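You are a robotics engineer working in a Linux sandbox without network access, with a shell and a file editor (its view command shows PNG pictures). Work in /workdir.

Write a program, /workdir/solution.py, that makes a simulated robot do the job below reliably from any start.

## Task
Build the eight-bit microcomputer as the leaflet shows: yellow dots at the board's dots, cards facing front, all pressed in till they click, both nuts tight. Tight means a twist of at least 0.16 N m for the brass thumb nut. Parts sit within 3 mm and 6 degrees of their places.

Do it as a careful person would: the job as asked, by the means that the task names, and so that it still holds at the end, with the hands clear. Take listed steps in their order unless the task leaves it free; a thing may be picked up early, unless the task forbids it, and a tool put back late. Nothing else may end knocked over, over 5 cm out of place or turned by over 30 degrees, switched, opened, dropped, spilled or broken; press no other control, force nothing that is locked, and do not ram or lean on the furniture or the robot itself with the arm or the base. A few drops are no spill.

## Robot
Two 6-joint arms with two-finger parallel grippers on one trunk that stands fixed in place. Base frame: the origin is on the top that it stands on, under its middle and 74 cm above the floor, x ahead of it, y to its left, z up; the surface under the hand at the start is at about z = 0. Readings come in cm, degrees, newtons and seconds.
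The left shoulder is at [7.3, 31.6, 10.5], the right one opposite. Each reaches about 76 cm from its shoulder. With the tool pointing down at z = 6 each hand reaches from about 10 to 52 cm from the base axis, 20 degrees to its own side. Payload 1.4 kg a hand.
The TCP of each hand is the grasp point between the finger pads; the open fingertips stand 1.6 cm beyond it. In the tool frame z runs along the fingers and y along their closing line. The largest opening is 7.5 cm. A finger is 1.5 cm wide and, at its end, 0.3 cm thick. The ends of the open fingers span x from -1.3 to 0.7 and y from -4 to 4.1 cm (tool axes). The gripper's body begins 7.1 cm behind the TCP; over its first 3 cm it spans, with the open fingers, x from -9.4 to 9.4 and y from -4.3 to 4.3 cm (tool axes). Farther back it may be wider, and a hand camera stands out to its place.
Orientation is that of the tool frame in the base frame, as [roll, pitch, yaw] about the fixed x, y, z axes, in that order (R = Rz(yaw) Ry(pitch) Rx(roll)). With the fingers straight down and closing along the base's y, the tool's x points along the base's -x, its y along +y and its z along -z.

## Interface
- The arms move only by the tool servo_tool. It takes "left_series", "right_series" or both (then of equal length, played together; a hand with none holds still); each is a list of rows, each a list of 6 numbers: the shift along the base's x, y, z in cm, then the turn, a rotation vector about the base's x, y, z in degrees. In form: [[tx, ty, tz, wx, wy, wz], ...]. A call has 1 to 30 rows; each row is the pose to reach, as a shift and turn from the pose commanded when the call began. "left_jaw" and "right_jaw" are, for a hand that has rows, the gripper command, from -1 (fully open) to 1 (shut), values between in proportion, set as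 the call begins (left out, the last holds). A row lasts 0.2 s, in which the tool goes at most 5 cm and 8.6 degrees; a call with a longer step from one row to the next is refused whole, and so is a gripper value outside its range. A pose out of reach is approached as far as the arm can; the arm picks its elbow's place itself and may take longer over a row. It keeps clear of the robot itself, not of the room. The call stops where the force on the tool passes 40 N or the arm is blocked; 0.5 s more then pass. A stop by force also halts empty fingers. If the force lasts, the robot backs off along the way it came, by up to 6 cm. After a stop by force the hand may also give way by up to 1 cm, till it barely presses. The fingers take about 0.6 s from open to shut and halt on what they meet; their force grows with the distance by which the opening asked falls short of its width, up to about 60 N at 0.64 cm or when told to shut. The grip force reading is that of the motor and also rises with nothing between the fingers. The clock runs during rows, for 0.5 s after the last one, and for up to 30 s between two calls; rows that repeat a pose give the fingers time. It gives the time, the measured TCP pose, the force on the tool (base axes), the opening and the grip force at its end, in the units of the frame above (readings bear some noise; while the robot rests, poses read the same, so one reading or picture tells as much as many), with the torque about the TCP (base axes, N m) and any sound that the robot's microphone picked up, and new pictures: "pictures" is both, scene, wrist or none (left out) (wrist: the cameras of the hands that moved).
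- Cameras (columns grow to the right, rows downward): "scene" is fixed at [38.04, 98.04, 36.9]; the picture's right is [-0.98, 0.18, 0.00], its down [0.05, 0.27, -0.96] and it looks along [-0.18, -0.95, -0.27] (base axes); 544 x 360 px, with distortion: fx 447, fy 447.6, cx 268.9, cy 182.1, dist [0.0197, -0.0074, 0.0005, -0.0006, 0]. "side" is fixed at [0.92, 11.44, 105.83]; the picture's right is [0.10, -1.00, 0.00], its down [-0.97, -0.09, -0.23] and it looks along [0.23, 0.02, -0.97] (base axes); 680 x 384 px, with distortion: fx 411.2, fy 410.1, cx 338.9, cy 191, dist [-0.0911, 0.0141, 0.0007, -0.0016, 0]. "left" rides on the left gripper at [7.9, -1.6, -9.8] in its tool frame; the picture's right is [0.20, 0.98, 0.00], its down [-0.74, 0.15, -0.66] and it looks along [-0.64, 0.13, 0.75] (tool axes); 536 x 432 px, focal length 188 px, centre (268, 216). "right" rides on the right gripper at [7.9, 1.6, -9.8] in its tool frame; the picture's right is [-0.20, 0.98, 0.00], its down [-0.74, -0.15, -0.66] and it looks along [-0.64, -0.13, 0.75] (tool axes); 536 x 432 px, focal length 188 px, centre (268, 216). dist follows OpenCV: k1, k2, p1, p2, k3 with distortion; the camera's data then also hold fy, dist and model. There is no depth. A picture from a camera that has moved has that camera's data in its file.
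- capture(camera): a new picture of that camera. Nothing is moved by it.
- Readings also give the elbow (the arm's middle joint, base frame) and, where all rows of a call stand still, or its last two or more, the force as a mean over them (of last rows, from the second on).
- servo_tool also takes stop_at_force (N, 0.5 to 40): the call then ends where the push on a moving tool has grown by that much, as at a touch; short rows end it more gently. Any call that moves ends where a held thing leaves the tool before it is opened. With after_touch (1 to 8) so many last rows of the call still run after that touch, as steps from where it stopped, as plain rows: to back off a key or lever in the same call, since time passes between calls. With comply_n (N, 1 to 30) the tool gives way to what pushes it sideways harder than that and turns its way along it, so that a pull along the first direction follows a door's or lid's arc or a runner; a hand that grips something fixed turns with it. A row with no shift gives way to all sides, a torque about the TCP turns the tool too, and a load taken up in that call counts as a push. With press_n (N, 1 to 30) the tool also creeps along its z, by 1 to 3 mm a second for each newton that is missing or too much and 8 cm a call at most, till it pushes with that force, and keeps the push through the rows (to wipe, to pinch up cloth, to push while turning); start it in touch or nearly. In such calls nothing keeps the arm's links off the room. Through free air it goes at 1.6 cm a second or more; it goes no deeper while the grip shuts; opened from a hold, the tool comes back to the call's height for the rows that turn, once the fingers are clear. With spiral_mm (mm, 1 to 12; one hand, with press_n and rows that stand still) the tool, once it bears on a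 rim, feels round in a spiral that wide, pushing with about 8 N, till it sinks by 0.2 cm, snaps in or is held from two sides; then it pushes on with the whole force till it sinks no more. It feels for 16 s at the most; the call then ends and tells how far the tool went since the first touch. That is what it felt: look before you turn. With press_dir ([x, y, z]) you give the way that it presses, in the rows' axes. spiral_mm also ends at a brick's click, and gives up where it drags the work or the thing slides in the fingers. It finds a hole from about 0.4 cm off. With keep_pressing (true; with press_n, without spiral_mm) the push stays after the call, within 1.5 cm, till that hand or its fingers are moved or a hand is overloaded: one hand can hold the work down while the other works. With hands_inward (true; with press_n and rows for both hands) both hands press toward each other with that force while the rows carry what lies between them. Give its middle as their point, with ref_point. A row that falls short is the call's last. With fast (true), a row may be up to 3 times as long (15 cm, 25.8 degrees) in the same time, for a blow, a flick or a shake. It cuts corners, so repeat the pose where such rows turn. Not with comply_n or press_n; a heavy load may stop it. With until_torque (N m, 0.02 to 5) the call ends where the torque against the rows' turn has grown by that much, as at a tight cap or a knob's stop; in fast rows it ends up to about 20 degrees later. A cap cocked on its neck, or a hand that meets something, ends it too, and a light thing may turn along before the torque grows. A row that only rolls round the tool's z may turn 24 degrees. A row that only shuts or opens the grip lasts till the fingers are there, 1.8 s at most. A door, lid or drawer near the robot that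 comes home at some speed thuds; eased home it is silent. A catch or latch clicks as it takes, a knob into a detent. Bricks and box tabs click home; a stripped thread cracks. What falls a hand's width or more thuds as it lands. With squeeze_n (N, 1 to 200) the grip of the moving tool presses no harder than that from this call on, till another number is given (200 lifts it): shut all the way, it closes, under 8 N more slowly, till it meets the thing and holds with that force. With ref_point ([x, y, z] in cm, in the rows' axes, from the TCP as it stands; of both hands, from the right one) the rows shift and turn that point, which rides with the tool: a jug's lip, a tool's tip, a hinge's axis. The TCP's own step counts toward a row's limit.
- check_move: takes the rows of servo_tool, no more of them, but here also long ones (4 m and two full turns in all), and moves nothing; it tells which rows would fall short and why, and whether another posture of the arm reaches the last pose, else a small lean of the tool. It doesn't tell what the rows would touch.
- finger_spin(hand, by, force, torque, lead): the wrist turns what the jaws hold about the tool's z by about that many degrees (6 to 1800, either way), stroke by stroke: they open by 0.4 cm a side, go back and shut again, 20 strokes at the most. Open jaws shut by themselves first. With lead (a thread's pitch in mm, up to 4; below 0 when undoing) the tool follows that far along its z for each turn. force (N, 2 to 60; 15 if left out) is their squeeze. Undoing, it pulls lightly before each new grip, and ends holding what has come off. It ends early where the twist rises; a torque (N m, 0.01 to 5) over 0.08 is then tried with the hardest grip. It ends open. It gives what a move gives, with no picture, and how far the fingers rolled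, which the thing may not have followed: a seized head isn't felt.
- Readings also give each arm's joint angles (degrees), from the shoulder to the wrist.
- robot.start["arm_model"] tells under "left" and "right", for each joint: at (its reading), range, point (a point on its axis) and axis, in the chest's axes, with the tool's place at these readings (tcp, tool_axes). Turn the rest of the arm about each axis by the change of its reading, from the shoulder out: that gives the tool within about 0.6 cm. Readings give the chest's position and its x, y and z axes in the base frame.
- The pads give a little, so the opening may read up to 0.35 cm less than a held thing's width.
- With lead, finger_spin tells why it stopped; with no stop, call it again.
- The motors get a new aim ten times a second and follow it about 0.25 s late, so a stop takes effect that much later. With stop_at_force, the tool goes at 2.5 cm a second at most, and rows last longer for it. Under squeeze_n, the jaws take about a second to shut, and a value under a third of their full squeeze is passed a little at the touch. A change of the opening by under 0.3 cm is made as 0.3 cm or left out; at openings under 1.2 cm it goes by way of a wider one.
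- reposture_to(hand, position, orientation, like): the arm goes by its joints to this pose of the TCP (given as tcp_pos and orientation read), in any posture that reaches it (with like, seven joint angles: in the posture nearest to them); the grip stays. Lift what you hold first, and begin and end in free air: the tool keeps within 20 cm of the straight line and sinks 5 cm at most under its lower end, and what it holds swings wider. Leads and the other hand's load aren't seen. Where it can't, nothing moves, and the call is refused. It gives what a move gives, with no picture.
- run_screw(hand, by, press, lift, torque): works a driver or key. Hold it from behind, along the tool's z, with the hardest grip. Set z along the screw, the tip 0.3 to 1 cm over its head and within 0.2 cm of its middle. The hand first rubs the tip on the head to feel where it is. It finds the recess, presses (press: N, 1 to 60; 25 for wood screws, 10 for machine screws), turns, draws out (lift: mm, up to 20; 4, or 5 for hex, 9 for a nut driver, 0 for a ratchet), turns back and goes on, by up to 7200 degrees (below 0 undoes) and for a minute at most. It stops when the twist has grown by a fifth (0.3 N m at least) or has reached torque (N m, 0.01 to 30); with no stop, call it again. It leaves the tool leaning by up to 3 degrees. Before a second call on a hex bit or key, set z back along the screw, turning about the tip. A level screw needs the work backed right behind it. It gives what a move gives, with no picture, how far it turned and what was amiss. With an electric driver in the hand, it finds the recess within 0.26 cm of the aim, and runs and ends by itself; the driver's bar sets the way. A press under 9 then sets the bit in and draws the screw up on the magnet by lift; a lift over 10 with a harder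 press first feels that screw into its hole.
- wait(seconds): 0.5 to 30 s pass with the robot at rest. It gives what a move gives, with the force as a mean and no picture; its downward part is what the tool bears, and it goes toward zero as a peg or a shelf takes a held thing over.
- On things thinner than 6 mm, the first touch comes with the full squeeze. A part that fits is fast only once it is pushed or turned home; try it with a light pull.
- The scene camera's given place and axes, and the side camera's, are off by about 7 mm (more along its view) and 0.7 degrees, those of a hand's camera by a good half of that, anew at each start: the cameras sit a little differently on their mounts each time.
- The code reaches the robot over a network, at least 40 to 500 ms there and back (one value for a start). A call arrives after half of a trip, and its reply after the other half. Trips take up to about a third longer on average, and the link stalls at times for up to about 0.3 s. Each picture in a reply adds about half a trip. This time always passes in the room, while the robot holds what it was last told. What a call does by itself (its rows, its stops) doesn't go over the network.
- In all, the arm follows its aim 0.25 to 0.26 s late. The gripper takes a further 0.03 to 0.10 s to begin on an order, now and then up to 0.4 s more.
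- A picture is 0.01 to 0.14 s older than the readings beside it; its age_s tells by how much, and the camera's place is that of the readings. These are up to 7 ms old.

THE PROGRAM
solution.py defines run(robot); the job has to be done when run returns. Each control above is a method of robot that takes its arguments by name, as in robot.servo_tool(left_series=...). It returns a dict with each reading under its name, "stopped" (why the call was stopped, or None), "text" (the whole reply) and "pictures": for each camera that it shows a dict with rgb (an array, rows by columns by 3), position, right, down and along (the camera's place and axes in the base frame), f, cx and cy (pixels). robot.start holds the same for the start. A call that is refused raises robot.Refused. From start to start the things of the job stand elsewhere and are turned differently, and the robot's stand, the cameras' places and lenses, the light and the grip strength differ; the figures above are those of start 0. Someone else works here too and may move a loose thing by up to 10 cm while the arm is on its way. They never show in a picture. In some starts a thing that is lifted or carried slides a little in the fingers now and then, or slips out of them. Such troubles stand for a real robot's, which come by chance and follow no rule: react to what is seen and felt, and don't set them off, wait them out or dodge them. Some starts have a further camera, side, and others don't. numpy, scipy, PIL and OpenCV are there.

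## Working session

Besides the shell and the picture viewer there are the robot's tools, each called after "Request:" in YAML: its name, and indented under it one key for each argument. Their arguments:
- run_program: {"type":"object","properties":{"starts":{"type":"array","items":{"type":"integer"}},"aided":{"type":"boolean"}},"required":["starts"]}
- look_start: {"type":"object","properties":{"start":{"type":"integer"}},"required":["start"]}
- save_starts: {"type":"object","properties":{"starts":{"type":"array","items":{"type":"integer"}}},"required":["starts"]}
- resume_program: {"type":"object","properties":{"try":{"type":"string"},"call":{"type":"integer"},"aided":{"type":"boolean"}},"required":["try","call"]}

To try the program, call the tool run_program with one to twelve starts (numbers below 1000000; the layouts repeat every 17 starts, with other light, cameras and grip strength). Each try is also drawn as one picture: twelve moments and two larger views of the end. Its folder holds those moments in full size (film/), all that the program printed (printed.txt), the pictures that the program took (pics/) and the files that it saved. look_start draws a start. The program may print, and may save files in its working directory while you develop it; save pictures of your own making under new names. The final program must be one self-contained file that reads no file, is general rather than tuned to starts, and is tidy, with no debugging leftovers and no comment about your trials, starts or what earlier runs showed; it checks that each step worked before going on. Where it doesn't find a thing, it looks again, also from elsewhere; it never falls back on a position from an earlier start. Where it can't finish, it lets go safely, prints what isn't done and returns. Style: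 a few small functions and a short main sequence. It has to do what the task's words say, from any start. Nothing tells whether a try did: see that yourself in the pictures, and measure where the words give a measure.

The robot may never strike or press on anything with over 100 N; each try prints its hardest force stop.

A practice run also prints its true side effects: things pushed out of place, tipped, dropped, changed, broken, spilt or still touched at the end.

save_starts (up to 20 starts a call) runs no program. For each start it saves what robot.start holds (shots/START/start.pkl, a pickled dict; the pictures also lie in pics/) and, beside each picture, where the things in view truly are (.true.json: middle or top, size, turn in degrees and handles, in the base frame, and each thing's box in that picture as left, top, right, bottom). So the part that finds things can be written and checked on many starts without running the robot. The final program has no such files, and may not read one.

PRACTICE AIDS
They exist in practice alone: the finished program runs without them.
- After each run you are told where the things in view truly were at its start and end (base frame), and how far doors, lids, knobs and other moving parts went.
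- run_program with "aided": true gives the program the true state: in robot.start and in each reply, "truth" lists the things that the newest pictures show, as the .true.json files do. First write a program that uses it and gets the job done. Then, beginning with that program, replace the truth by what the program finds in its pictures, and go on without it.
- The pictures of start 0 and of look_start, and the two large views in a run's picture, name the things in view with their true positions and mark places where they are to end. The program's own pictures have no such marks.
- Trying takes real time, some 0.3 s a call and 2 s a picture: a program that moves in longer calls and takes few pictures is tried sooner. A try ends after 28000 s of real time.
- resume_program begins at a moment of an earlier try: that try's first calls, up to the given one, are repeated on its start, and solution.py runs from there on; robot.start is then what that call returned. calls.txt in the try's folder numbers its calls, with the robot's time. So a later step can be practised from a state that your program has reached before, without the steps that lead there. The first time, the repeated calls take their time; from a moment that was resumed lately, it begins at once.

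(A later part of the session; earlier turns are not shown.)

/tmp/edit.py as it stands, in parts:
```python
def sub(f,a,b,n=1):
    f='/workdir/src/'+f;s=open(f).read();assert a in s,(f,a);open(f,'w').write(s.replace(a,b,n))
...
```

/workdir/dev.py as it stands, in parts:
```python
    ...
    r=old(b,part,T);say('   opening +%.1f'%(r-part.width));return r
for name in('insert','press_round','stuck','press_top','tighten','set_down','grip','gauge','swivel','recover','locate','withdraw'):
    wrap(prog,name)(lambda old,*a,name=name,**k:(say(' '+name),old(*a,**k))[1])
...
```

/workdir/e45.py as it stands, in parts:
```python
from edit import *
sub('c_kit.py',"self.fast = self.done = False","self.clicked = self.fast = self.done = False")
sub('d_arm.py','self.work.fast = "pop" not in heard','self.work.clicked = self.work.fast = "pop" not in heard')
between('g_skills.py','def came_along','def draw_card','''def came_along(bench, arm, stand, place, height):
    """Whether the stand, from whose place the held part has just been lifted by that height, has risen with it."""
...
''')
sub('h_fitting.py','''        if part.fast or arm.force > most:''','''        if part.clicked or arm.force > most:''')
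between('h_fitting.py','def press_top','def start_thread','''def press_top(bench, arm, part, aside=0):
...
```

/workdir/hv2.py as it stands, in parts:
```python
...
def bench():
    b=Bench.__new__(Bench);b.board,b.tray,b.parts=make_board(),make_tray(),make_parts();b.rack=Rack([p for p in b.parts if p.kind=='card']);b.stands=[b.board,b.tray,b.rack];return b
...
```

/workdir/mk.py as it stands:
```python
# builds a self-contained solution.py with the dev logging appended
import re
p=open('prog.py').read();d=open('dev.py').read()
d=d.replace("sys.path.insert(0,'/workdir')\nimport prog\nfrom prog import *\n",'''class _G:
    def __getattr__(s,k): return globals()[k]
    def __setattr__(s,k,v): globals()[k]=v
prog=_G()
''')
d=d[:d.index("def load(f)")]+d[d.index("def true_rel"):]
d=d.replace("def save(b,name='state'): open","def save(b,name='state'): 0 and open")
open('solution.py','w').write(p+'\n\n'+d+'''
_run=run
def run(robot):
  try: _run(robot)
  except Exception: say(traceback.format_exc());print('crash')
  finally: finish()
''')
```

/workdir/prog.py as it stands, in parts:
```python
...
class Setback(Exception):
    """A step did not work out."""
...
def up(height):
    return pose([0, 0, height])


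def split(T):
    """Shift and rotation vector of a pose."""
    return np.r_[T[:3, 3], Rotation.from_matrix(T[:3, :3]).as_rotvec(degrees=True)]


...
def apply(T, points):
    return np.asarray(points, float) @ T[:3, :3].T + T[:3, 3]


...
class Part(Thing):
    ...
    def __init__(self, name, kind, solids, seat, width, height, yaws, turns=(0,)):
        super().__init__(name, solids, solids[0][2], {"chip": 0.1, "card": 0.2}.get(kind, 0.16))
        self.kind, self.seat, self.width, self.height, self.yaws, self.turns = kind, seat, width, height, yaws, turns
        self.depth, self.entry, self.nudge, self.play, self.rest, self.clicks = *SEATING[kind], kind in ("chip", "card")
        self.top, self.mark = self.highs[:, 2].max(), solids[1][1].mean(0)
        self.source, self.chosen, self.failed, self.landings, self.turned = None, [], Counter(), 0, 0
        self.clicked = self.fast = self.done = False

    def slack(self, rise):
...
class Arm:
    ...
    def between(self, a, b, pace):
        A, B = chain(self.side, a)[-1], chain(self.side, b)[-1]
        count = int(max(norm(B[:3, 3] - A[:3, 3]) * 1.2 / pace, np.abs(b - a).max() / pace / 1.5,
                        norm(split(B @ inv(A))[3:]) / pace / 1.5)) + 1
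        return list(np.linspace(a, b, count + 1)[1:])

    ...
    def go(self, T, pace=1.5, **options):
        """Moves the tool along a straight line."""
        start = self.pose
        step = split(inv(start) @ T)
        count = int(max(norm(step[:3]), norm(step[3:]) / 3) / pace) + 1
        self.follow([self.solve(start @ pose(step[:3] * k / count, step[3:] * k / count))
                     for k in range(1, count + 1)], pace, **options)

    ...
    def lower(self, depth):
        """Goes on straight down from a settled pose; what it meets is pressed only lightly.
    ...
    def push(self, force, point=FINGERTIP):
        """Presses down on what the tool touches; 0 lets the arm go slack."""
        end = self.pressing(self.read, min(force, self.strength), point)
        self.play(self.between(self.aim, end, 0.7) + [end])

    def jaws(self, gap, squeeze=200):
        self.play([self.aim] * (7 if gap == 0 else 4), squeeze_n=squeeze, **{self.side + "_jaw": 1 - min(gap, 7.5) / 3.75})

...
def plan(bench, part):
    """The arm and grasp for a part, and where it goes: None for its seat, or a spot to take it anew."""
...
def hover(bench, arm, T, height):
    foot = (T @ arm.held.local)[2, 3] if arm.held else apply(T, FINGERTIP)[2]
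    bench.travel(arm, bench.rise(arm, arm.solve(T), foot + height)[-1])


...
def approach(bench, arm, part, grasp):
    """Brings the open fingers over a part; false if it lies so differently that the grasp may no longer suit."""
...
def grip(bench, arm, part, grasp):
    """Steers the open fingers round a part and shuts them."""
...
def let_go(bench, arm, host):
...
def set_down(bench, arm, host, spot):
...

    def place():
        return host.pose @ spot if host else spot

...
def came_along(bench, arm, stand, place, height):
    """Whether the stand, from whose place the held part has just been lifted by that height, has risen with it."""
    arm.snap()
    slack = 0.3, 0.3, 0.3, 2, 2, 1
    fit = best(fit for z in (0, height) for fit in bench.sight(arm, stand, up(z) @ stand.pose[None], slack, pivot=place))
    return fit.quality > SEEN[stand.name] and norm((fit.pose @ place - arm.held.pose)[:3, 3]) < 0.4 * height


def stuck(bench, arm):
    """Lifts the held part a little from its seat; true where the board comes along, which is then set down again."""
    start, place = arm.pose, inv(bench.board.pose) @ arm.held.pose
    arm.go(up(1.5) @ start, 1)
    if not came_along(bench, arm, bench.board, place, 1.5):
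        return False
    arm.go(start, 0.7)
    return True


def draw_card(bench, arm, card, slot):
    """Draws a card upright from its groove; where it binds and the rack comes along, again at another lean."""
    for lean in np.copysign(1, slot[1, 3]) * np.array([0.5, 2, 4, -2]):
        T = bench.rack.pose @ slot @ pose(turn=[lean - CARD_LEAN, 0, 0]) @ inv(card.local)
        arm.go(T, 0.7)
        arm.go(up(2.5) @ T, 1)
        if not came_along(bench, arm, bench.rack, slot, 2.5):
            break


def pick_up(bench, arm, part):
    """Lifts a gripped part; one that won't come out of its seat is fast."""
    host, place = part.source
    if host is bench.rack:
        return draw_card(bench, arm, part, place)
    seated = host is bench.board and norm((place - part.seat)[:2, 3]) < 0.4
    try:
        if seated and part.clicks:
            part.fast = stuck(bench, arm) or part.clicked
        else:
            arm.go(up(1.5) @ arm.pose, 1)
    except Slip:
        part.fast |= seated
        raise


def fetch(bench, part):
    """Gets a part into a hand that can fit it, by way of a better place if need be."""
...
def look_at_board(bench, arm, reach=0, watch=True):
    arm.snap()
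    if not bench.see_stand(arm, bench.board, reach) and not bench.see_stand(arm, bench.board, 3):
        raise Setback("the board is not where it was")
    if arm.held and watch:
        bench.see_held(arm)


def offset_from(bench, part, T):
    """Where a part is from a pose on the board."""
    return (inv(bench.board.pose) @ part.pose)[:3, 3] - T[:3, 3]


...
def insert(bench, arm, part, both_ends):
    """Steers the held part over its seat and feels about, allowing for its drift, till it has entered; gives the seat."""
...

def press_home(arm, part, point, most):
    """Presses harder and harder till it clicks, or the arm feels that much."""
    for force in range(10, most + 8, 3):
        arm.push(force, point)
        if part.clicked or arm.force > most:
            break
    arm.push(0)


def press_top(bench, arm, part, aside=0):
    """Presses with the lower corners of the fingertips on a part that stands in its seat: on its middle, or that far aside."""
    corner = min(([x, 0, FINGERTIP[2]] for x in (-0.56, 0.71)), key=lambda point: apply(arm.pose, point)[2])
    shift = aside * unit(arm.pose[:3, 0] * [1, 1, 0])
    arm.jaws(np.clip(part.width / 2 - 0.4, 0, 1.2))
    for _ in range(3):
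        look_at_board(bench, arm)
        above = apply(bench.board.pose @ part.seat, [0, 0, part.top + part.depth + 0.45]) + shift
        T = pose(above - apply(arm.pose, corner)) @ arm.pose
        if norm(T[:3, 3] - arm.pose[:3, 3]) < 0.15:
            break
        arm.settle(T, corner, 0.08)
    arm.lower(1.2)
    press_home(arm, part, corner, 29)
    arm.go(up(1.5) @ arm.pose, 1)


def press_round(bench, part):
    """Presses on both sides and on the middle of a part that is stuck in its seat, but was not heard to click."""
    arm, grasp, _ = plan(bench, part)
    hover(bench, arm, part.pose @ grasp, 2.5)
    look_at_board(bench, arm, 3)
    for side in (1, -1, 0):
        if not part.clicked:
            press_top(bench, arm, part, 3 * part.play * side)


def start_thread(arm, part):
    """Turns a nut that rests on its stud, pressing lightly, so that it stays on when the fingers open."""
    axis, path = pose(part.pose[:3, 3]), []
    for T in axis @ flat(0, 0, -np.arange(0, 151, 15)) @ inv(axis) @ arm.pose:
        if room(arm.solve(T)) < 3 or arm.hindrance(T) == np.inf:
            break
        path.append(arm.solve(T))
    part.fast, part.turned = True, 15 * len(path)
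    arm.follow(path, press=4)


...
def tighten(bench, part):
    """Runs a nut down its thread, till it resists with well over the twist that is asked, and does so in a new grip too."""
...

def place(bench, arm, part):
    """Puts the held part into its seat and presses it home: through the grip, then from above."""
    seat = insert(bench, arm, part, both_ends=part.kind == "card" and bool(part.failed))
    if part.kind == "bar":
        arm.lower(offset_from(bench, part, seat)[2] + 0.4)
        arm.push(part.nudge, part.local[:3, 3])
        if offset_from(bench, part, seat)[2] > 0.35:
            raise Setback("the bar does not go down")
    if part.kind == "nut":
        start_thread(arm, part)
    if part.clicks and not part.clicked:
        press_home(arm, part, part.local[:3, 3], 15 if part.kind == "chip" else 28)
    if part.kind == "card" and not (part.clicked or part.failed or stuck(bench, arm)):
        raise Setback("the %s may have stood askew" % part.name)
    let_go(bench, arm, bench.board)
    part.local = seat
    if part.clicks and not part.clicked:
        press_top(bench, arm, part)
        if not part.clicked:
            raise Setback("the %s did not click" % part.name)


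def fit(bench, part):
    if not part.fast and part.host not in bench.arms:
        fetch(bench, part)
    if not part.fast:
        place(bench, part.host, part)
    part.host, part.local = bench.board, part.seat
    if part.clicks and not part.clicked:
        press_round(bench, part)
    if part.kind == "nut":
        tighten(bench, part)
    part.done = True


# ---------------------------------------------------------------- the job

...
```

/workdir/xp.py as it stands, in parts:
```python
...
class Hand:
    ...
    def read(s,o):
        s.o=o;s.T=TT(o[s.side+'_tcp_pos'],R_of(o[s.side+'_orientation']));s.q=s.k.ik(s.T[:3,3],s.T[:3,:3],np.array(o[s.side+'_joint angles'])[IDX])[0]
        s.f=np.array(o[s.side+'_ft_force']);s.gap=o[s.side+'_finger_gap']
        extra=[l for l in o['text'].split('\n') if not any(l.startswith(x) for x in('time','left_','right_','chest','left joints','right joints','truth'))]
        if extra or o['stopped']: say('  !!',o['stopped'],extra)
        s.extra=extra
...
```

```bash
cd /workdir; cp prog_044.py /tmp/keep.py; for d in runs/047_start*; do echo "== $d"; grep -v "settle\|hindrance\|see \|held w\|confirm\|facing\|found\|line_up\|mount\|opening\|height" $d/log.txt | cut -c1-130 | awk '/push/{printf "%s/%s ", $3, $6; next} {print}' | tail -n +3; done
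```

```text
== runs/047_start109
[45] FIT red card real 226 cpu 72
[51]  plan red card left tilt 5 [ 67.78   1.06 113.74  55.24  87.97 -37.56] [ 18.43  54.72   0.94   3.4   -1.06 -57.59] 8.7s
[56]  grip
[70]    grip 0.69 57.9
[70]  swivel
[72]    turn -0.37 [ 0.57 -0.84  1.39  0.64 -0.67 -2.51] 0.69
[77]  plan red card left tilt 5 [ 50.15  -5.8  122.69  57.65  83.14 106.67] None 1.4s
[82]  grip
[91]    grip 0.69 58.2
[94]   came_along False q 0.49
[94]   drawn 3 slot 0.0 w 0.32 q 0.49 [-0.05 -0.    0.08  0.13  0.16 -0.01] dist 2.66
[94]  insert
[98]  gauge
10/13.9] [111]   landed [1.2 0.  0.8] miss [-0.01  0.05 -0.08] true [1.22 0.06 0.7  0.   1.  ]
10/13.5] [152]   landed [0.  0.  0.8] miss [-0.14 -0.   -0.29] true [-0.04 -0.04  0.4   0.    1.  ]
10/14.3] [154]  stuck
[156]   came_along False q 0.49
[156] SETBACK the red card may have stood askew
[156]  recover
[161] FIT red card real 366 cpu 87
[161]  insert
[163]  gauge
10/14. [178]   landed [1.2 0.  0.8] miss [-0.14  0.04  0.01] true [1.13 0.08 0.7  1.   1.  ]
10/0.6 [191]   landed [-1.2  0.   0.8] miss [-0.16  0.04 -0.06] true [-1.27 -0.04  0.6   0.    1.  ]
[193]   gauged both [-0.08 -0.    0.02 -0.    0.89 -0.  ]
10/13.3] [216]   landed [0.  0.  0.8] miss [-0.06  0.   -0.23] true [0.08 0.03 0.5  0.   0.  ]
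10/12.4] [218]   !! None ['heard: snap']
13/-0.8 [222] RESULT True True
[222]  withdraw
[227] END real 435 cpu 92
== runs/047_start143
[45] FIT red card real 248 cpu 73
[51]  plan red card left tilt 5 [ 67.54   0.54 114.37  54.98  87.71 -37.19] [ 18.76  54.62   1.03   3.41  -1.14 -58.22] 8.6s
[56]  grip
[72]    grip 0.68 57.5
[72]  swivel
[74]    turn -0.37 [ 0.61 -0.67  1.28  0.73 -0.61 -2.4 ] 0.68
[79]  plan red card left tilt 5 [ 50.13  -5.65 122.92  57.28  83.25 106.88] None 0.9s
[84]  grip
[102]    grip 0.72 58.2
[105]   came_along False q 0.47
[105]   drawn 3 slot 0.0 w 0.30 q 0.47 [-0.04  0.05  0.04  0.12  0.45 -0.06] dist 2.87
[105]  insert
[109]  gauge
10/13.2] [122]   landed [1.2 0.  0.8] miss [-0.04 -0.13 -0.13] true [ 1.18 -0.13  0.7  -1.    0.  ]
10/12.9] [153]   landed [0.  0.  0.8] miss [-0.09 -0.05 -0.34] true [ 0.06 -0.06  0.4   0.    1.  ]
10/14.7] [155]   DEAF on purpose
[155]   !! None ['heard: snap']
13/15.4] 16/19.8] 19/23. 22/25.3] 25/28.1] [160]  stuck
[162]   came_along True q 0.48
[166]  press_top
[167]    grip 0.0 43.7
10/11.5] 13/17.6] 16/21.3] 19/23. 22/24.8] 25/29.2] [197]   pressed top () False [-0.01 -0.07  0.    1.    2.  ]
[197] SETBACK the red card did not click
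[197]  recover
[201]  locate
[203]   by_seat True [ 0.   0.   0.4 -0.  -0.  -0. ]
[203] FIT red card real 429 cpu 86
[205]  plan red card left tilt 10 [-14.31 -20.73 129.13  61.28  83.14 -30.18] None 1.1s
[209]  grip
[220]    grip 0.68 58.4
[220]  stuck
[222]   came_along True q 0.49
[226]  press_round
[228]  plan red card left tilt 10 [-13.8  -20.53 129.71  60.2   83.42 -30.  ] None 0.3s
[230]  press_top
[231]    grip 0.0 44.6
10/10.5] 13/15.1] 16/20.4] 19/1.2 22/1. 25/25.8] 28/29.6] [251]   pressed top (0.66,) False [0.02 0.02 0.   0.   0.  ]
[251]  press_top
[252]    grip 0.0 44.7
10/10.8] 13/16.7] 16/18.1] 19/21.9] 22/25. 25/26.6] 28/31.5] [275]   pressed top (-0.66,) False [-0.01 -0.07  0.    0.    2.  ]
[275]  press_top
[276]    grip 0.0 43.9
10/13.2] 13/16.6] 16/19.2] 19/0.4 22/1.7 25/0.1 28/26.7] 31/30.6] [295]   pressed top (0.0,) False [-0.01 -0.07  0.    0.    1.  ]
[295] RESULT False True
[295]  withdraw
[300] END real 513 cpu 93
== runs/047_start204
[47] FIT red card real 256 cpu 77
[51]  plan red card left tilt 5 [ 43.37   6.01 111.92  61.67  98.24 -60.22] None 8.5s
[55]  grip
[69]    grip 0.69 59.9
[72]   came_along False q 0.34
[72]   drawn 3 slot 0.0 w 0.28 q 0.34 [ 0.05 -0.12  0.07  0.03  0.2   0.02] dist 2.63
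[72]  insert
[74]  gauge
10/11.6] [90]   landed [1.2 0.  0.8] miss [-0.04 -0.16 -0.11] true [ 1.19 -0.21  0.7   1.    0.  ]
10/10.8] [106]   landed [0.  0.  0.8] miss [-0.   -0.01 -0.35] true [-0.01 -0.09  0.4   1.    0.  ]
10/11.7] 13/14.5] [109]   DEAF on purpose
[109]   !! None ['heard: snap']
16/18.3] 19/21.4] 22/23.4] 25/27. 28/31.8] [114]  stuck
[116]   came_along True q 0.51
[120]  press_top
[121]    grip 0.0 45.8
10/7.9] 13/0.2 16/-0.3 19/0.1 22/23. 25/-0.5 28/29.3] [143]   pressed top () False [ 0.07  0.03  0.   -1.    2.  ]
[143] SETBACK the red card did not click
[143]  recover
[147]  locate
[150]   by_seat True [ 0.   0.   0.4 -0.  -0.   0. ]
[150] FIT red card real 377 cpu 85
[152]  plan red card left tilt 5 [ -3.58  23.17  86.48  72.85  96.65 -95.27] None 1.4s
[157]  grip
[171]    grip 0.69 60.0
[171]  stuck
[173]   came_along True q 0.51
[177]  press_round
[179]  plan red card left tilt 10 [-13.85  26.19  81.07  72.55 101.69  74.11] None 0.6s
[183]  press_top
[184]    grip 0.0 45.9
10/8.2] 13/0.6 16/0.7 19/-0.1 22/21.3] 25/23.8] 28/30.3] [205]   pressed top (0.66,) False [-0.06 -0.05  0.    0.    1.  ]
[205]  press_top
[206]    grip 0.0 46.1
10/7.2] 13/13.1] 16/0.6 19/19.9] 22/22.9] 25/28.4] 28/30.6] [225]   pressed top (-0.66,) False [-0.07 -0.25  0.    0.    4.  ]
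[225]  press_top
[226]    grip 0.0 45.8
10/10.7] 13/0.8 16/16.1] 19/21.9] 22/23.8] 25/28. 28/31.8] [248]   pressed top (0.0,) False [-0.06 -0.15  0.    0.    2.  ]
[248] RESULT False True
[248]  withdraw
[254] END real 485 cpu 94
== runs/047_start206
[51] FIT red card real 254 cpu 77
[55]  plan red card left tilt 5 [ 16.07  -3.5  120.44  59.34  96.96 103.3 ] None 7.9s
[61]  grip
[79]    grip 0.69 57.7
[82]   came_along False q 0.47
[82]   drawn 3 slot 0.0 w 0.28 q 0.47 [-0.01 -0.13  0.05 -0.2   0.21  0.02] dist 2.70
[82]  insert
[84]  gauge
10/11.8] [99]   landed [1.2 0.  0.8] miss [-0.1  -0.11 -0.11] true [ 1.  -0.2  0.8  0.   0. ]
10/10.7] [111]   landed [0.  0.  0.8] miss [-0.07 -0.01 -0.34] true [-0.1 -0.   0.4  0.   0. ]
10/11.8] [113]   DEAF on purpose
[113]   !! None ['heard: snap']
13/14.3] 16/18.9] 19/21.9] 22/24.3] 25/26.1] 28/30.7] [119]  stuck
[121]   came_along True q 0.43
[125]  press_top
[126]    grip 0.0 44.3
10/7.1] 13/14.3] 16/16.5] 19/18.7] 22/22.9] 25/25. 28/30.1] [147]   pressed top () False [ 0. -0.  0.  0.  1.]
[147] SETBACK the red card did not click
[147]  recover
[151]  locate
[154]   by_seat True [-0.  -0.   0.4 -0.  -0.  -0. ]
[154] FIT red card real 369 cpu 86
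[156]  plan red card left tilt 5 [ -7.55  16.57  93.53  72.25  86.22 -96.63] None 1.3s
[161]  grip
[175]    grip 0.69 57.1
[175]  stuck
[177]   came_along True q 0.54
[181]  press_round
[183]  plan red card left tilt 5 [ -7.37  16.96  94.04  70.84  86.97 -96.25] None 0.3s
[185]  press_top
[186]    grip 0.0 44.4
10/10.9] 13/12.7] 16/16.9] 19/22.8] 22/22.4] 25/28.2] 28/29.5] [202]   pressed top (0.66,) False [-0.01  0.01  0.   -1.    0.  ]
[202]  press_top
[203]    grip 0.0 44.5
10/9.3] 13/0.2 16/16.7] 19/21.1] 22/22.8] 25/27.1] 28/30.6] [222]   pressed top (-0.66,) False [-0.01 -0.19  0.    0.    5.  ]
[222]  press_top
[223]    grip 0.0 43.9
10/10.9] 13/14.6] 16/15.6] 19/21.3] 22/23.7] 25/28.2] 28/30.9] [239]   pressed top (0.0,) False [-0.01 -0.09  0.    0.    1.  ]
[239] RESULT False True
[239]  withdraw
[245] END real 454 cpu 93
== runs/047_start207
[48] FIT timer real 260 cpu 80
[50]  plan timer right tilt 10 [ 11.53   7.54 118.5   42.09  93.43  18.27] None 6.5s
[54]  grip
[74]    grip 3.14 27.6
[75]  insert
[78]  gauge
8/9.1] [98]   landed [0.5  0.   0.36] miss [ 0.03 -0.05 -0.05] true [ 0.56 -0.    0.33  2.    0.  ]
8/3.6] [118]   landed [0.   0.   0.36] miss [-0.01 -0.01 -0.14] true [0.03 0.11 0.23 2.   0.  ]
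10/2.4 13/2.6 16/2.7 [125]  press_top
10/6.1] 13/0.2 16/1.1 [144]   DEAF on purpose
[144]   !! None ['heard: snap']
19/14.3] 22/2.5 25/1.4 28/26.9] [148]   !! stopped in row 4 (right hand): the arm was blocked (hand on something outside); the commanded pose is now the measured 
[148] SETBACK the right arm was stopped in row 4 (right hand): the arm was blocked (hand on something outside); the commanded pose
[148]  recover
[152]  locate
[154]   by_seat True [-0.1  -0.07  0.19 -0.   -0.    0.14]
[154] FIT timer real 376 cpu 90
[158]  plan timer left tilt 5 [ -32.28   41.13   68.52   66.11   93.62 -109.37] None 7.2s
[163]  grip
[178]    grip 3.14 27.5
[178]  stuck
[180]   came_along True q 0.48
[184]  press_round
[186]  plan timer left tilt 5 [ -32.1    42.16   67.94   66.87   94.48 -109.79] None 2.1s
[188]  press_top
10/-1.9 13/14.7] 16/17.7] 19/21.1] 22/23.9] 25/26.7] [209]   !! stopped in row 4 (left hand): the arm was blocked (hand on something outside); the commanded pose is now the measured o
[209] SETBACK the left arm was stopped in row 4 (left hand): the arm was blocked (hand on something outside); the commanded pose i
[209]  recover
[217] FIT timer real 448 cpu 103
[217]  press_round
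[219]  plan timer left tilt 10 [-39.59  50.24  51.98  71.86  98.51  61.66] None 3.3s
[221]  press_top
10/-1.8 13/-4.2 16/-3.2 19/-2.3 22/-1.2 25/-2. 28/-0.7 31/-1.1 [242]   !! stopped in row 5 (left hand): the arm was blocked (hand on something outside); the commanded pose is now the measured o
[242] SETBACK the left arm was stopped in row 5 (left hand): the arm was blocked (hand on something outside); the commanded pose i
[242]  recover
[249] FIT timer real 483 cpu 110
[249]  press_round
[251]  plan timer left tilt 15 [ -28.15   37.8    78.39   57.83  103.84 -107.15] None 3.3s
[254]  press_top
10/11. 13/14.9] 16/19. 19/22.2] 22/24.8] 25/27.2] 28/30.9] [276]   !! None ['left hand out of reach, approached as far as the arm can: row 3 (row 3: joint 6 at its end (1 is at the shoulder
[276] SETBACK the left arm fell short
[276]  recover
[284] FIT timer real 528 cpu 119
[284]  press_round
[288]  plan timer right tilt 10 [ 41.13  52.22  48.06  70.1   83.15 -40.43] None 7.1s
[291]  press_top
10/7.9] 13/1.8 16/0.9 19/1.9 22/1.6 25/24.9] 28/-0.3 [328]   !! stopped in row 4 (right hand): the arm was blocked (hand on something outside); the commanded pose is now the measured 
[328] SETBACK the right arm was stopped in row 4 (right hand): the arm was blocked (hand on something outside); the commanded pose
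[328]  recover
[338] FIT timer real 586 cpu 128
[338]  press_round
[340]  plan timer left tilt 5 [ -31.75   41.48   69.36   66.42   94.44 -110.12] None 3.8s
[343]  press_top
10/12.1] 13/16. 16/19.4] 19/21.6] 22/23.9] 25/26.5] [365]   !! stopped in row 4 (left hand): the arm was blocked (hand on something outside); the commanded pose is now the measured o
[365] SETBACK the left arm was stopped in row 4 (left hand): the arm was blocked (hand on something outside); the commanded pose i
[365]  recover
[373] FIT timer real 627 cpu 137
[373]  press_round
[375]  plan timer left tilt 10 [-39.62  50.73  51.07  72.37  98.46  61.69] None 3.3s
[377]  press_top
10/-4.8 13/-3.3 16/-3.2 19/-1.2 22/19.3] 25/-2. 28/-1. 31/-2.3 [397]   pressed top (0.39,) False [-0.02  0.05  0.03  0.    0.  ]
[397]  press_top
10/-4.7 13/0. 16/-1. 19/-1.3 22/0.2 25/24.3] 28/-1.3 31/-0.9 [418]   pressed top (-0.39,) False [-0.02  0.05  0.03  0.    0.  ]
[418]  press_top
10/7.5] 13/-1.9 16/-0.7 19/-0.6 22/-0.2 25/24.6] 28/-2.8 [437]   !! stopped in row 4 (left hand): the arm was blocked (hand on something outside); the commanded pose is now the measured o
[437] SETBACK the left arm was stopped in row 4 (left hand): the arm was blocked (hand on something outside); the commanded pose i
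[437]  recover
[444] FIT timer real 698 cpu 146
[444]  press_round
[446]  plan timer left tilt 15 [ -28.18   37.99   78.01   57.99  103.89 -107.2 ] None 3.6s
[449]  press_top
10/12.4] 13/0.9 16/19.5] 19/21.3] 22/23.8] 25/26.1] 28/32.1] [481]   pressed top (0.39,) False [-0.02  0.05  0.03  0.    0.  ]
[481]  press_top
10/0.5 13/15.8] 16/18.6] 19/21.9] 22/24.8] 25/26.9] [507]   !! stopped in row 4 (left hand): the arm was blocked (hand on something outside); the commanded pose is now the measured o
[507] SETBACK the left arm was stopped in row 4 (left hand): the arm was blocked (hand on something outside); the commanded pose i
[507]  recover
[515] FIT timer real 766 cpu 156
[515]  press_round
[517]  plan timer left tilt 20 [-36.14  43.48  63.95  62.26 107.58  63.98] None 4.0s
[519]  press_top
10/10. 13/-2.1 16/15.9] 19/19.6] 22/23.4] 25/25.8] [544]   !! stopped in row 4 (left hand): the arm was blocked (hand on something outside); the commanded pose is now the measured o
[544] SETBACK the left arm was stopped in row 4 (left hand): the arm was blocked (hand on something outside); the commanded pose i
[544]  recover
[551] FIT timer real 808 cpu 164
[551]  press_round
[555]  plan timer right tilt 20 [ 38.5   42.31  66.04  54.87  76.06 -41.83] None 7.3s
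[558]  press_top
10/12.6] 13/15.3] 16/0.5 19/-0.5 22/24.1] 25/0.6 [583]   !! stopped in row 4 (right hand): the arm was blocked (hand on something outside); the commanded pose is now the measured 
[583] SETBACK the right arm was stopped in row 4 (right hand): the arm was blocked (hand on something outside); the commanded pose
[583]  withdraw
[590] END real 849 cpu 168
== runs/047_start215
[45] FIT red card real 249 cpu 76
[49]  plan red card left tilt 5 [ 52.    18.32  94.63  59.72  86.14 -51.21] None 9.1s
[53]  grip
[73]    grip 0.7 51.2
[76]   came_along False q 0.45
[76]   drawn 3 slot 0.0 w 0.33 q 0.45 [ 0.12  0.04  0.1  -0.13  0.1  -0.24] dist 2.31
[76]  insert
[79]  gauge
10/-1. [94]   landed [1.2 0.  0.8] miss [ 0.01 -0.02 -0.22] true [ 1.19 -0.06  0.7   1.    0.  ]
10/11.5] [114]   landed [0.  0.  0.8] miss [-0.02  0.03 -0.2 ] true [-0.16 -0.05  0.6   0.    0.  ]
10/-0.8 [116]  stuck
[118]   came_along False q 0.54
[118] SETBACK the red card may have stood askew
[118]  recover
[123] FIT red card real 346 cpu 87
[123]  insert
[125]  gauge
10/-0.3 [140]   landed [1.2 0.  0.8] miss [ 0.01 -0.12 -0.02] true [ 1.09 -0.24  0.7   0.    1.  ]
10/0. [158]   landed [-1.2  0.   0.8] miss [-0.01 -0.07 -0.  ] true [-1.37 -0.22  0.7   0.    0.  ]
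[160]   gauged both [ 0.02  0.    0.01 -0.   -0.21 -0.  ]
10/9.8] [181]   landed [0.  0.  0.8] miss [ 0.05  0.02 -0.27] true [-0.07 -0.1   0.5   0.    1.  ]
10/11.4] 13/15.7] [184]   !! None ['heard: snap']
16/16.4] [188] RESULT True True
[188]  withdraw
[193] END real 420 cpu 91
```

```bash
cd /workdir; sed -n '/\[251\]  press_top/,$p' runs/047_start143/log.txt | cut -c1-170; ls runs/047_start143/film | head -20
```

```text
[251]  press_top
[252]    grip 0.0 44.7
[253]     see board  w 0.38 q 0.41  [-0.1  -0.04 -0.05  0.08  0.06 -0.21]
[259]    settle 6 [-0.07 -0.04  0.07] [-0.06  0.13  0.18] bias [-0.11 -0.89  0.26  0.24 -0.14 -0.1 ]
[260]     see board  w 0.37 q 0.41  [ 0.08  0.17 -0.04  0.16  0.02  0.25]
[262]    settle 2 [-0.04  0.07  0.06] [-0.37 -0.08  0.09] bias [-0.11 -0.89  0.26  0.24 -0.14 -0.1 ]
[263]     see board  w 0.36 q 0.40  [-0.01  0.    0.   -0.01 -0.03 -0.07]
[267]    push 10 [-2.1  0.9 10.8] [-0.1  -0.06 -0.21]
[268]    push 13 [-0.6  1.2 16.7] [-0.01 -0.01 -0.05]
[269]    push 16 [-0.6  0.5 18.1] [-0.04 -0.01 -0.14]
[270]    push 19 [-0.4  0.2 21.9] [-0.01 -0.01 -0.08]
[271]    push 22 [-1.5  1.3 25. ] [-0.08  0.01 -0.11]
[272]    push 25 [-2.4  0.  26.6] [-0.08  0.04 -0.11]
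[273]    push 28 [-2.7  1.2 31.5] [-0.01 -0.03 -0.02]
[275]   pressed top (-0.66,) False [-0.01 -0.07  0.    0.    2.  ]
[275]  press_top
[276]    grip 0.0 43.9
[277]     see board  w 0.37 q 0.41  [-0.04 -0.16  0.04 -0.02 -0.   -0.2 ]
[281]    settle 4 [ 0.03  0.06 -0.08] [-0.17  0.27  0.19] bias [-0.17 -0.55  0.02  0.24 -0.04 -0.07]
[282]     see board  w 0.36 q 0.41  [ 0.08  0.14 -0.04 -0.06  0.02  0.24]
[286]    push 10 [-1.2 -0.1 13.2] [-0.06 -0.04 -0.21]
[287]    push 13 [-2.2 -0.1 16.6] [-0.   -0.   -0.09]
[288]    push 16 [-1.3 -0.3 19.2] [-0.04 -0.05 -0.11]
[289]    push 19 [ 1.   0.4 22.1] [-0.02 -0.08 -0.09]
[290]    push 22 [ 0.6  1.7 25.5] [-0.08 -0.09 -0.09]
[291]    push 25 [ 0.2  0.1 26. ] [ 0.05 -0.48 -0.17]
[292]    push 28 [-0.5 -0.5 26.7] [ 0.22 -1.03 -0.22]
[293]    push 31 [-1.3 -0.9 30.6] [ 0.15 -0.71 -0.3 ]
[295]   pressed top (0.0,) False [-0.01 -0.07  0.    0.    1.  ]
[295] RESULT False True
[295]  withdraw
[300] END real 513 cpu 93
00_0s.png
01_22s.png
02_55s.png
03_81s.png
04_108s.png
05_175s.png
06_212s.png
07_267s.png
08_321s.png
09_378s.png
10_466s.png
11_541s.png
```

View /workdir/runs/047_start143/film.png

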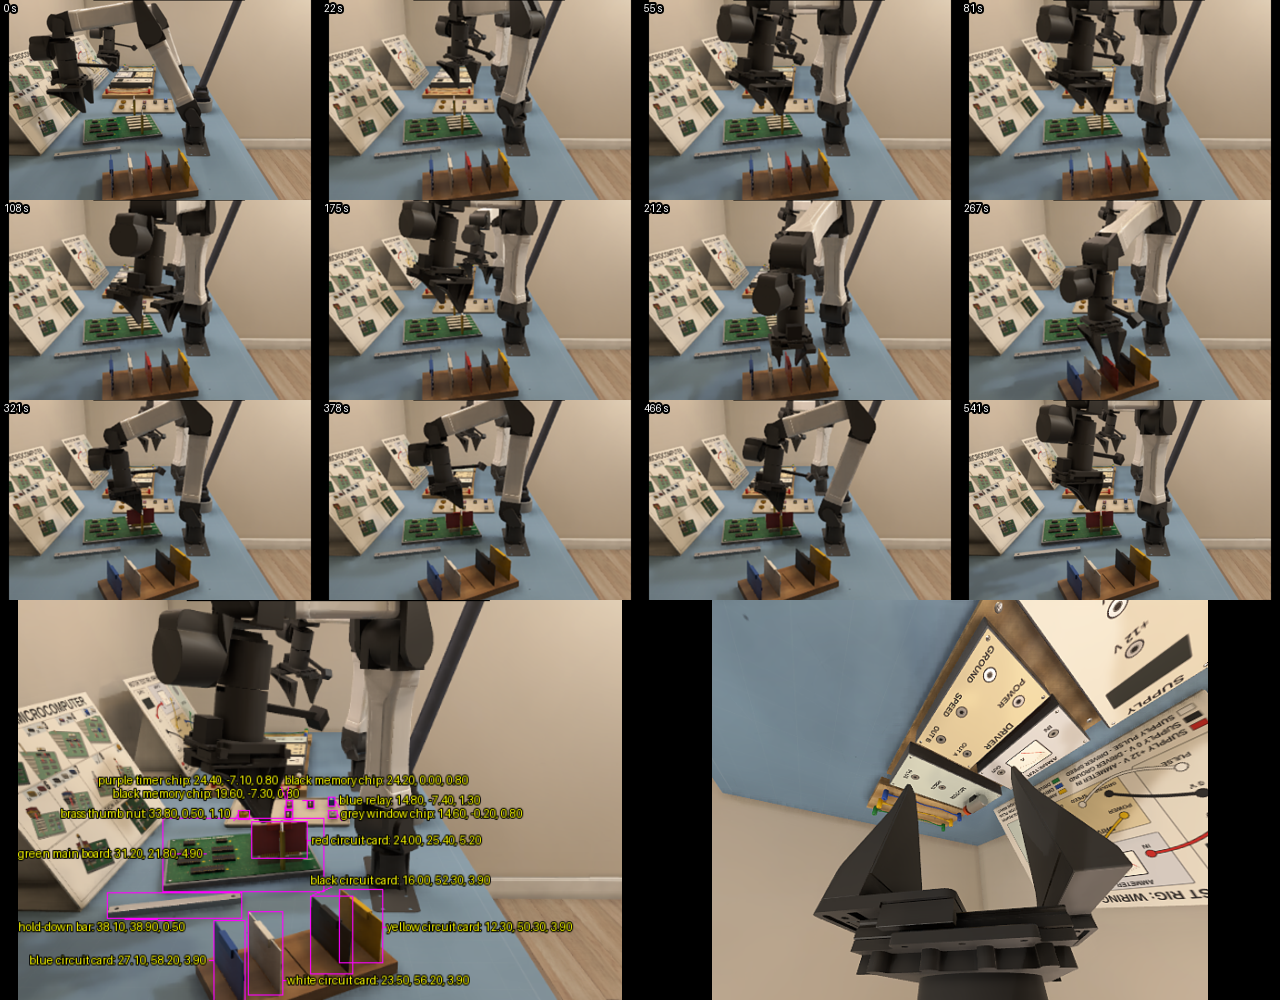

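```bash
cd /workdir; cat > /tmp/cp2.py <<'E'
import glob,re,numpy as np
lat=[]
for f in sorted(glob.glob('runs/0[234]*_start*/log.txt')):
    if f[5:8] in('045','046','047') or f[5:8]<'028': continue
    part='';seq=None;cum=np.zeros(3);mode=''
    L=open(f).read().split('\n')
    for i,l in enumerate(L):
        m=re.search(r'FIT (.*?) real',l)
        if m: part=m.group(1)
        if 'press_top' in l and 'card' in part:
            out=[]
            for k in L[i+1:i+40]:
                m=re.search(r'push (\d+) \[(.*?)\] \[(.*?)\]',k)
                if m: out.append('%s:%s'%(m.group(1),','.join(m.group(3).split())))
                if 'heard' in k: out.append('CLICK')
                if 'FIT' in k or 'SETBACK' in k: out.append(k[-40:]);break
            print(f[5:18],part,*out)
        if 'landed' in l or 'press_top' in l: cum=np.zeros(3);mode='top' if 'press_top' in l else 'grip'
        m=re.search(r'push (\d+) \[(.*?)\] \[(.*?)\]',l)
        if m:
            if 'heard: snap' in L[i-1] and f[5:8]>='038': lat.append((np.hypot(*cum[:2]),mode,part,f[5:18]))
            cum+=np.array(m.group(3).split(),float)
lat.sort(reverse=True);print(len(lat));print(*['%.2f %s %s %s'%x for x in lat[:14]],sep='\n')
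E
python /tmp/cp2.py | cut -c1-260
```

```text
028_start74/l red card 10:0.02,-0.08,-1.61 13:0.24,-0.35,-1.88 16:0.3,-0.72,-2.24 19:0.11,-0.37,-1.13 22:-0.02,-0.02,-0.15 25:-0.17,0.11,-0.24 28:-0.09,0.02,-0.21 1241] SETBACK the red card did not click
028_start82/l white card 10:-0.09,0.05,-0.15 13:-0.27,0.32,-0.13 16:-0.1,0.13,-0.1 19:-0.01,-0.06,-0.04 CLICK 22:0.16,-0.41,-0.37 [1019] FIT black card real 1658 cpu 151
029_start97/l red card 10:-0.03,-0.04,-0.13 13:-0.06,-0.03,-0.07 16:-0.3,0.11,-0.16 19:-0.03,-0.04,-0.07 CLICK 22:-0.08,-0.33,-0.28 [558] FIT yellow card real 1004 cpu 87
029_start97/l yellow card 10:-0.12,-0.06,-0.09 13:-0.07,-0.02,-0.1 16:-0.05,0.06,-0.09 19:-0.09,0.15,-0.12 22:-0.02,-0.03,-0.04 25:-0.14,0.09,-0.18 28:0.01,0.01,-0.03 4] SETBACK the yellow card did not click
034_start143/ blue card CLICK 10:-0.17,0.02,-0.28 [849] FIT white card real 1710 cpu 147
034_start152/ black card 10:-0.24,0.11,-0.23 13:-0.14,0.19,-0.09 16:-0.06,0.57,-0.1 19:-0.03,0.28,-0.1 22:-0.06,0.32,-0.23 25:-0.01,0.26,-0.24 28:-0.02,0.22,-0.29 31:0.02,0.18,-0.12 33] SETBACK the black card did not click
529
0.42 top processor 042_start207/
0.41 top processor 038_start173/
0.35 top timer 039_start202/
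0.34 top timer 040_start219/
0.30 grip yellow card 040_start205/
0.29 grip yellow card 038_start183/
0.28 grip black card 039_start203/
0.28 top relay 042_start236/
0.27 grip yellow card 039_start199/
0.27 top relay 038_start174/
0.27 top window chip 039_start194/
0.27 top timer 038_start175/
0.26 top second memory chip 042_start236/
0.26 top relay 039_start199/
```

```bash
cd /workdir; cat > e46.py <<'E'
from edit import *
sub('c_kit.py',"self.clicked = self.fast = self.done = False","self.clicked = self.fast = self.done = False\n        self.unpressed = [0, -0.4, 0.4]")
between('h_fitting.py','def press_home','def press_top','''def press_home(arm, part, point, most):
    """Presses harder and harder till it clicks, the arm feels that much, or the part gives way to the side."""
    start = apply(arm.pose, point)
    for force in range(10, most + 8, 3):
        arm.push(force, point)
        if part.clicked or arm.force > most or norm((apply(arm.pose, point) - start)[:2]) > 0.6:
            break
    arm.push(0)


''')
sub('h_fitting.py','on a part that stands in its seat: on its middle','on a chip that stands in its socket: on its middle')
sub('h_fitting.py','arm.jaws(np.clip(part.width / 2 - 0.4, 0, 1.2))','arm.jaws(min(part.width / 2 - 0.4, 1.2))')
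between('h_fitting.py','def press_round','def start_thread','''def press_again(bench, part):
    """Presses a part that is stuck in its seat but was not heard to click: a chip at another spot, a card in a new grip."""
    aside = part.unpressed.pop()
    arm, grasp, _ = plan(bench, part)
    if part.kind == "chip":
        hover(bench, arm, part.pose @ grasp, 2.5)
        look_at_board(bench, arm, 3)
        press_top(bench, arm, part, aside)
    elif approach(bench, arm, part, grasp):
        grip(bench, arm, part, grasp)
        arm.lower(0.3)
        press_home(arm, part, part.local[:3, 3], 31)
        let_go(bench, arm, bench.board)
        part.local = part.seat


''')
between('h_fitting.py','def place(','# ---------------------------------------------------------------- the job','''def place(bench, arm, part):
    """Puts the held part into its seat and presses it home: through the grip, and a chip from above, too."""
    seat = insert(bench, arm, part, both_ends=part.kind == "card" and bool(part.failed))
    if part.kind == "bar":
        arm.lower(offset_from(bench, part, seat)[2] + 0.4)
        arm.push(part.nudge, part.local[:3, 3])
        if offset_from(bench, part, seat)[2] > 0.35:
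            raise Setback("the bar does not go down")
    if part.kind == "nut":
        start_thread(arm, part)
    if part.clicks and not part.clicked:
        press_home(arm, part, part.local[:3, 3], 15 if part.kind == "chip" else 28)
    if part.kind == "card" and not part.clicked and not stuck(bench, arm, part):
        raise Setback("the %s did not click" % part.name)
    let_go(bench, arm, bench.board)
    part.local = seat
    if part.kind == "chip" and not part.clicked:
        press_top(bench, arm, part)
        if not part.clicked:
            raise Setback("the %s did not click" % part.name)


def fit(bench, part):
    if not part.fast and part.host not in bench.arms:
        fetch(bench, part)
    if not part.fast:
        place(bench, part.host, part)
    part.host, part.local = bench.board, part.seat
    while part.clicks and not part.clicked and part.unpressed:
        press_again(bench, part)
    if part.kind == "nut":
        tighten(bench, part)
    part.done = True


''')
between('g_skills.py','def stuck','def draw_card','''def stuck(bench, arm, part):
    """Lifts the held part a little from its seat. Where the board comes along, it is set down again, and the part is fast."""
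    start, place = arm.pose, inv(bench.board.pose) @ part.pose
    arm.go(up(1.5) @ start, 1)
    if came_along(bench, arm, bench.board, place, 1.5):
        part.fast = True
        arm.go(start, 0.7)
    return part.fast


''')
sub('g_skills.py',"part.fast = stuck(bench, arm) or part.clicked","stuck(bench, arm, part)")
E
python e46.py && ./build.sh && diff prog_044.py prog.py; sed -i "s/'press_round'/'press_again'/" dev.py; cat smoke.py | head -60
```

```text
353c353,354
<         self.fast = self.done = False
---
>         self.clicked = self.fast = self.done = False
>         self.unpressed = [0, -0.4, 0.4]
508c509
<             self.work.fast = "pop" not in heard
---
>             self.work.clicked = self.work.fast = "pop" not in heard
1302,1304c1303,1304
< def came_along(bench, arm, part, height):
<     """Whether the stand from which a part has just been lifted by that height has risen with it."""
<     (stand, place), slack = part.source, (0.3, 0.3, 0.3, 2, 2, 1)
---
> def came_along(bench, arm, stand, place, height):
>     """Whether the stand, from whose place the held part has just been lifted by that height, has risen with it."""
1305a1306
>     slack = 0.3, 0.3, 0.3, 2, 2, 1
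1307c1308,1318
<     return fit.quality > SEEN[stand.name] and norm((fit.pose @ place - part.pose)[:3, 3]) < 0.4 * height
---
>     return fit.quality > SEEN[stand.name] and norm((fit.pose @ place - arm.held.pose)[:3, 3]) < 0.4 * height
> 
> 
> def stuck(bench, arm, part):
>     """Lifts the held part a little from its seat. Where the board comes along, it is set down again, and the part is fast."""
>     start, place = arm.pose, inv(bench.board.pose) @ part.pose
>     arm.go(up(1.5) @ start, 1)
>     if came_along(bench, arm, bench.board, place, 1.5):
>         part.fast = True
>         arm.go(start, 0.7)
>     return part.fast
1316c1327
<         if not came_along(bench, arm, card, 2.5):
---
>         if not came_along(bench, arm, bench.rack, slot, 2.5):
1322c1333
<     (host, place), start = part.source, arm.pose
---
>     host, place = part.source
1327c1338,1341
<         arm.go(up(1.5) @ start, 1)
---
>         if seated and part.clicks:
>             stuck(bench, arm, part)
>         else:
>             arm.go(up(1.5) @ arm.pose, 1)
1331,1333d1344
<     if seated and part.clicks and came_along(bench, arm, part, 1.5):
<         part.fast = True
<         arm.go(start, 0.7)
1443c1454,1455
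<     """Presses harder and harder till it clicks, or the arm feels that much."""
---
>     """Presses harder and harder till it clicks, the arm feels that much, or the part gives way to the side."""
>     start = apply(arm.pose, point)
1446c1458
<         if part.fast or arm.force > most:
---
>         if part.clicked or arm.force > most or norm((apply(arm.pose, point) - start)[:2]) > 0.6:
1451,1452c1463,1464
< def press_top(bench, arm, part):
<     """Presses on the middle of a part that stands in its seat, with the lower corners of the fingertips."""
---
> def press_top(bench, arm, part, aside=0):
>     """Presses with the lower corners of the fingertips on a chip that stands in its socket: on its middle, or that far aside."""
1454c1466,1467
<     arm.jaws(np.clip(part.width / 2 - 0.4, 0, 1.2))
---
>     shift = aside * unit(arm.pose[:3, 0] * [1, 1, 0])
>     arm.jaws(min(part.width / 2 - 0.4, 1.2))
1457c1470
<         above = apply(bench.board.pose @ part.seat, [0, 0, part.top + part.depth + 0.45])
---
>         above = apply(bench.board.pose @ part.seat, [0, 0, part.top + part.depth + 0.45]) + shift
1465,1466c1478,1493
<     if not part.fast:
<         raise Setback("the %s did not click" % part.name)
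---
> 
> 
> def press_again(bench, part):
>     """Presses a part that is stuck in its seat but was not heard to click: a chip at another spot, a card in a new grip."""
>     aside = part.unpressed.pop()
>     arm, grasp, _ = plan(bench, part)
>     if part.kind == "chip":
>         hover(bench, arm, part.pose @ grasp, 2.5)
>         look_at_board(bench, arm, 3)
>         press_top(bench, arm, part, aside)
>     elif approach(bench, arm, part, grasp):
>         grip(bench, arm, part, grasp)
>         arm.lower(0.3)
>         press_home(arm, part, part.local[:3, 3], 31)
>         let_go(bench, arm, bench.board)
>         part.local = part.seat
1538c1565
<     """Puts the held part into its seat and presses it home: through the grip, then from above."""
---
>     """Puts the held part into its seat and presses it home: through the grip, and a chip from above, too."""
1547,1550c1574,1577
<     if part.clicks and not part.fast:
<         press_home(arm, part, part.local[:3, 3], 15 if part.kind == "chip" else 25)
<     if part.kind == "card" and not part.fast and not part.failed:
<         raise Setback("the %s may stand askew" % part.name)
---
>     if part.clicks and not part.clicked:
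>         press_home(arm, part, part.local[:3, 3], 15 if part.kind == "chip" else 28)
>     if part.kind == "card" and not part.clicked and not stuck(bench, arm, part):
>         raise Setback("the %s did not click" % part.name)
1553c1580
<     if part.clicks and not part.fast:
---
>     if part.kind == "chip" and not part.clicked:
1554a1582,1583
>         if not part.clicked:
>             raise Setback("the %s did not click" % part.name)
1562a1592,1593
>     while part.clicks and not part.clicked and part.unpressed:
>         press_again(bench, part)
# kinematic fake robot: catches Python errors in the main flow. usage: smoke.py LAYOUT [p_fail]
import os,sys;os.makedirs('/tmp/smoke',exist_ok=True);os.chdir('/tmp/smoke');sys.path.insert(0,'/workdir')
import dev,prog,random,glob
from dev import *
from PIL import Image
lay=int(sys.argv[1]);PF=float(sys.argv[2]) if len(sys.argv)>2 else 0
class Fake:
    class Refused(Exception): pass
    def __init__(s):
        s.q={k:PARKED[k].copy() for k in PARKED};s.cmd={k:chain(k,s.q[k])[-1] for k in s.q};s.gap=dict(left=7.5,right=7.5);s._n=1;s.tw=0;s.start=s.reply()
    def reply(s,text='',stopped=None):
        o=dict(text=text,stopped=stopped,time=0);s._n+=1
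        for k in s.q:
            T=chain(k,s.q[k])[-1];o|={k+'_tcp_pos':T[:3,3],k+'_orientation':Rotation.from_matrix(T[:3,:3]).as_euler('xyz',True),k+'_finger_gap':s.gap[k],k+'_ft_force':[0,0,0],k+'_wrist_torque':[0,0,s.tw],k+'_finger_force':0}
        return o
    def check_move(s,**k): return s.reply()
    def reposture_to(s,hand,**k): s.cmd[hand]=chain(hand,s.q[hand])[-1];return s.reply()
    def capture(s,camera): return s.reply()|dict(pictures={camera:dict(rgb=np.array(Image.open('/workdir/start0/pics/000_%s.png'%camera).convert('RGB')))})
    def servo_tool(s,**k):
        side='left' if 'left_series' in k else 'right';rows=np.array(k[side+'_series']);b=BENCH[0];arm=b.arms[side=='right'];p=arm.work;text=''
        assert len(rows)<=30
        d=np.diff(np.vstack([np.zeros(6),rows]),axis=0);assert norm(d[:,:3],axis=1).max()<5
        if 'until_torque' in k and p.turned>2100: s.tw=.5;s.cmd[side]=chain(side,s.q[side])[-1];return s.reply('','torque')
        T=pose(turn=rows[-1,3:])@s.cmd[side];T[:3,3]=s.cmd[side][:3,3]+rows[-1,:3];s.cmd[side]=T
        e=joints_for(side,T)-DROOP;st=[f.name for f in traceback.extract_stack()];s.q[side]=q=s.q[side] if 'push' in st else np.clip(s.q[side],e-FRICTION,e+FRICTION)
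        P=arm.tool_at(q);low=0
        if arm.held:
            rel=(inv(b.board.pose@p.seat)@P@p.local)[:3,3]
            if 'gauge' in st: low=p.depth+p.rest[2]-rel[2]
            elif 'insert' in st or 'place' in st: low=(0 if p.kind=='bar' else p.depth-.3)-rel[2]
            elif 'set_down' in st: low=(.8 if p.kind=='card' else 0)-(P@p.local)[2,3]
        elif 'feel_ground' in st: low=p.pose[2,3]-apply(P,FINGERTIP)[2]
        if low>0: s.q[side]=arm.solve(up(low)@P)
        if 'press_home' in st and random.random()<.2: text='heard: click'
        if side+'_jaw' in k: s.gap[side]=3.75*(1-k[side+'_jaw']) or p.width
        s.tw=.5*('stroke' in st and p.turned>2100)
        if p and random.random()<PF: return s.reply('',random.choice(['stopped by force','held thing left the tool']))
        return s.reply(text)
real=prog.survey
def survey(b):
    BENCH[0]=b
    try: real(b) if len(sys.argv)>3 else [prog.look_around(b,a) for a in b.arms]
    except Setback as e: print('survey',e)
    cheat(b,lay);b.rack.home=b.rack.pose
prog.survey=survey
Bench.see_stand=Bench.see_part=lambda *a:True;Bench.see_held=lambda *a:None;prog.sort_cards=lambda *a:None;dev.save=lambda b:None
if len(sys.argv)<4:
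    prog.confirm=lambda b,t,g:prog.look_toward(b,g[:3,3])
    def loose(b,parts,points):
        for p in parts:
            prog.look_toward(b,points[0],12)
            if p.host is None and p.source: p.host,p.local=p.source
    prog.find_loose=loose
r=Fake();prog.run(r);print('calls',r._n,[p.name for p in BENCH[0].parts if not p.done]);os.system('grep SETBACK log.txt | cut -d" " -f3- | sort | uniq -c')
```

```bash
cd /workdir; python - <<'E'
from edit import *
sub('c_kit.py',"self.unpressed = [0, -0.4, 0.4]","self.asides = [0, -0.4, 0.4]  # how far from its middle it is pressed, should it stick without a click")
sub('h_fitting.py',"part.unpressed.pop()","part.asides.pop()")
sub('h_fitting.py',"and part.unpressed:","and part.asides:")
E
./build.sh; sed -n '/^_survey=survey/,$p' solution.py > /tmp/hack.txt; (OMP_NUM_THREADS=1 timeout 100 python smoke.py 9 0.002 | tail -12); python mk.py; cat /tmp/hack.txt >> solution.py; tail -25 solution.py
```

```text
calls 1577 []
def survey(b):
    if b.robot.start['time']<100: return _survey(b)
    BENCH[0]=b;arm=b.arms[0]
    for a in b.arms: a.resync()
    arm.travel(b.rise(arm,arm.read,15.5));views=look_around(b,arm);arm.calibrate(views);find(b,b.board,views)
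    p=b.parts[0];p.host,p.local,p.fast=b.board,p.seat,True
    b.rack.home=None
def persist(b,part):
    if b.robot.start['time']>=100:
        if part is b.parts[0]: _persist(b,part);say('RESULT',part.clicked)
        return
    if part.name==('red card','red card','timer','red card')[LAST['k']]: _persist(b,part);say('RESULT',part.clicked,part.fast)
@wrap(Arm,'listen')
def _(old,s,o):
    w=getattr(s,'work',None)
    if w and BENCH[0].robot.start['time']<100 and LAST['k'] in(0,1,2) and 'heard' in o['text'] and 'pop' not in o['text']:
        say('  DEAF on purpose');return
    old(s,o)
@wrap(prog,'press_home')
def _(old,arm,part,point,most):
    if arm.robot.start['time']<100 and LAST['k']==3 and not part.failed: most=8
    old(arm,part,point,most)
@wrap(prog,'press_top')
def _(old,b,arm,part,*a):
    old(b,arm,part,*a);say('  pressed top',a,part.clicked,true_rel(getattr(arm,'truth',None),part))
```

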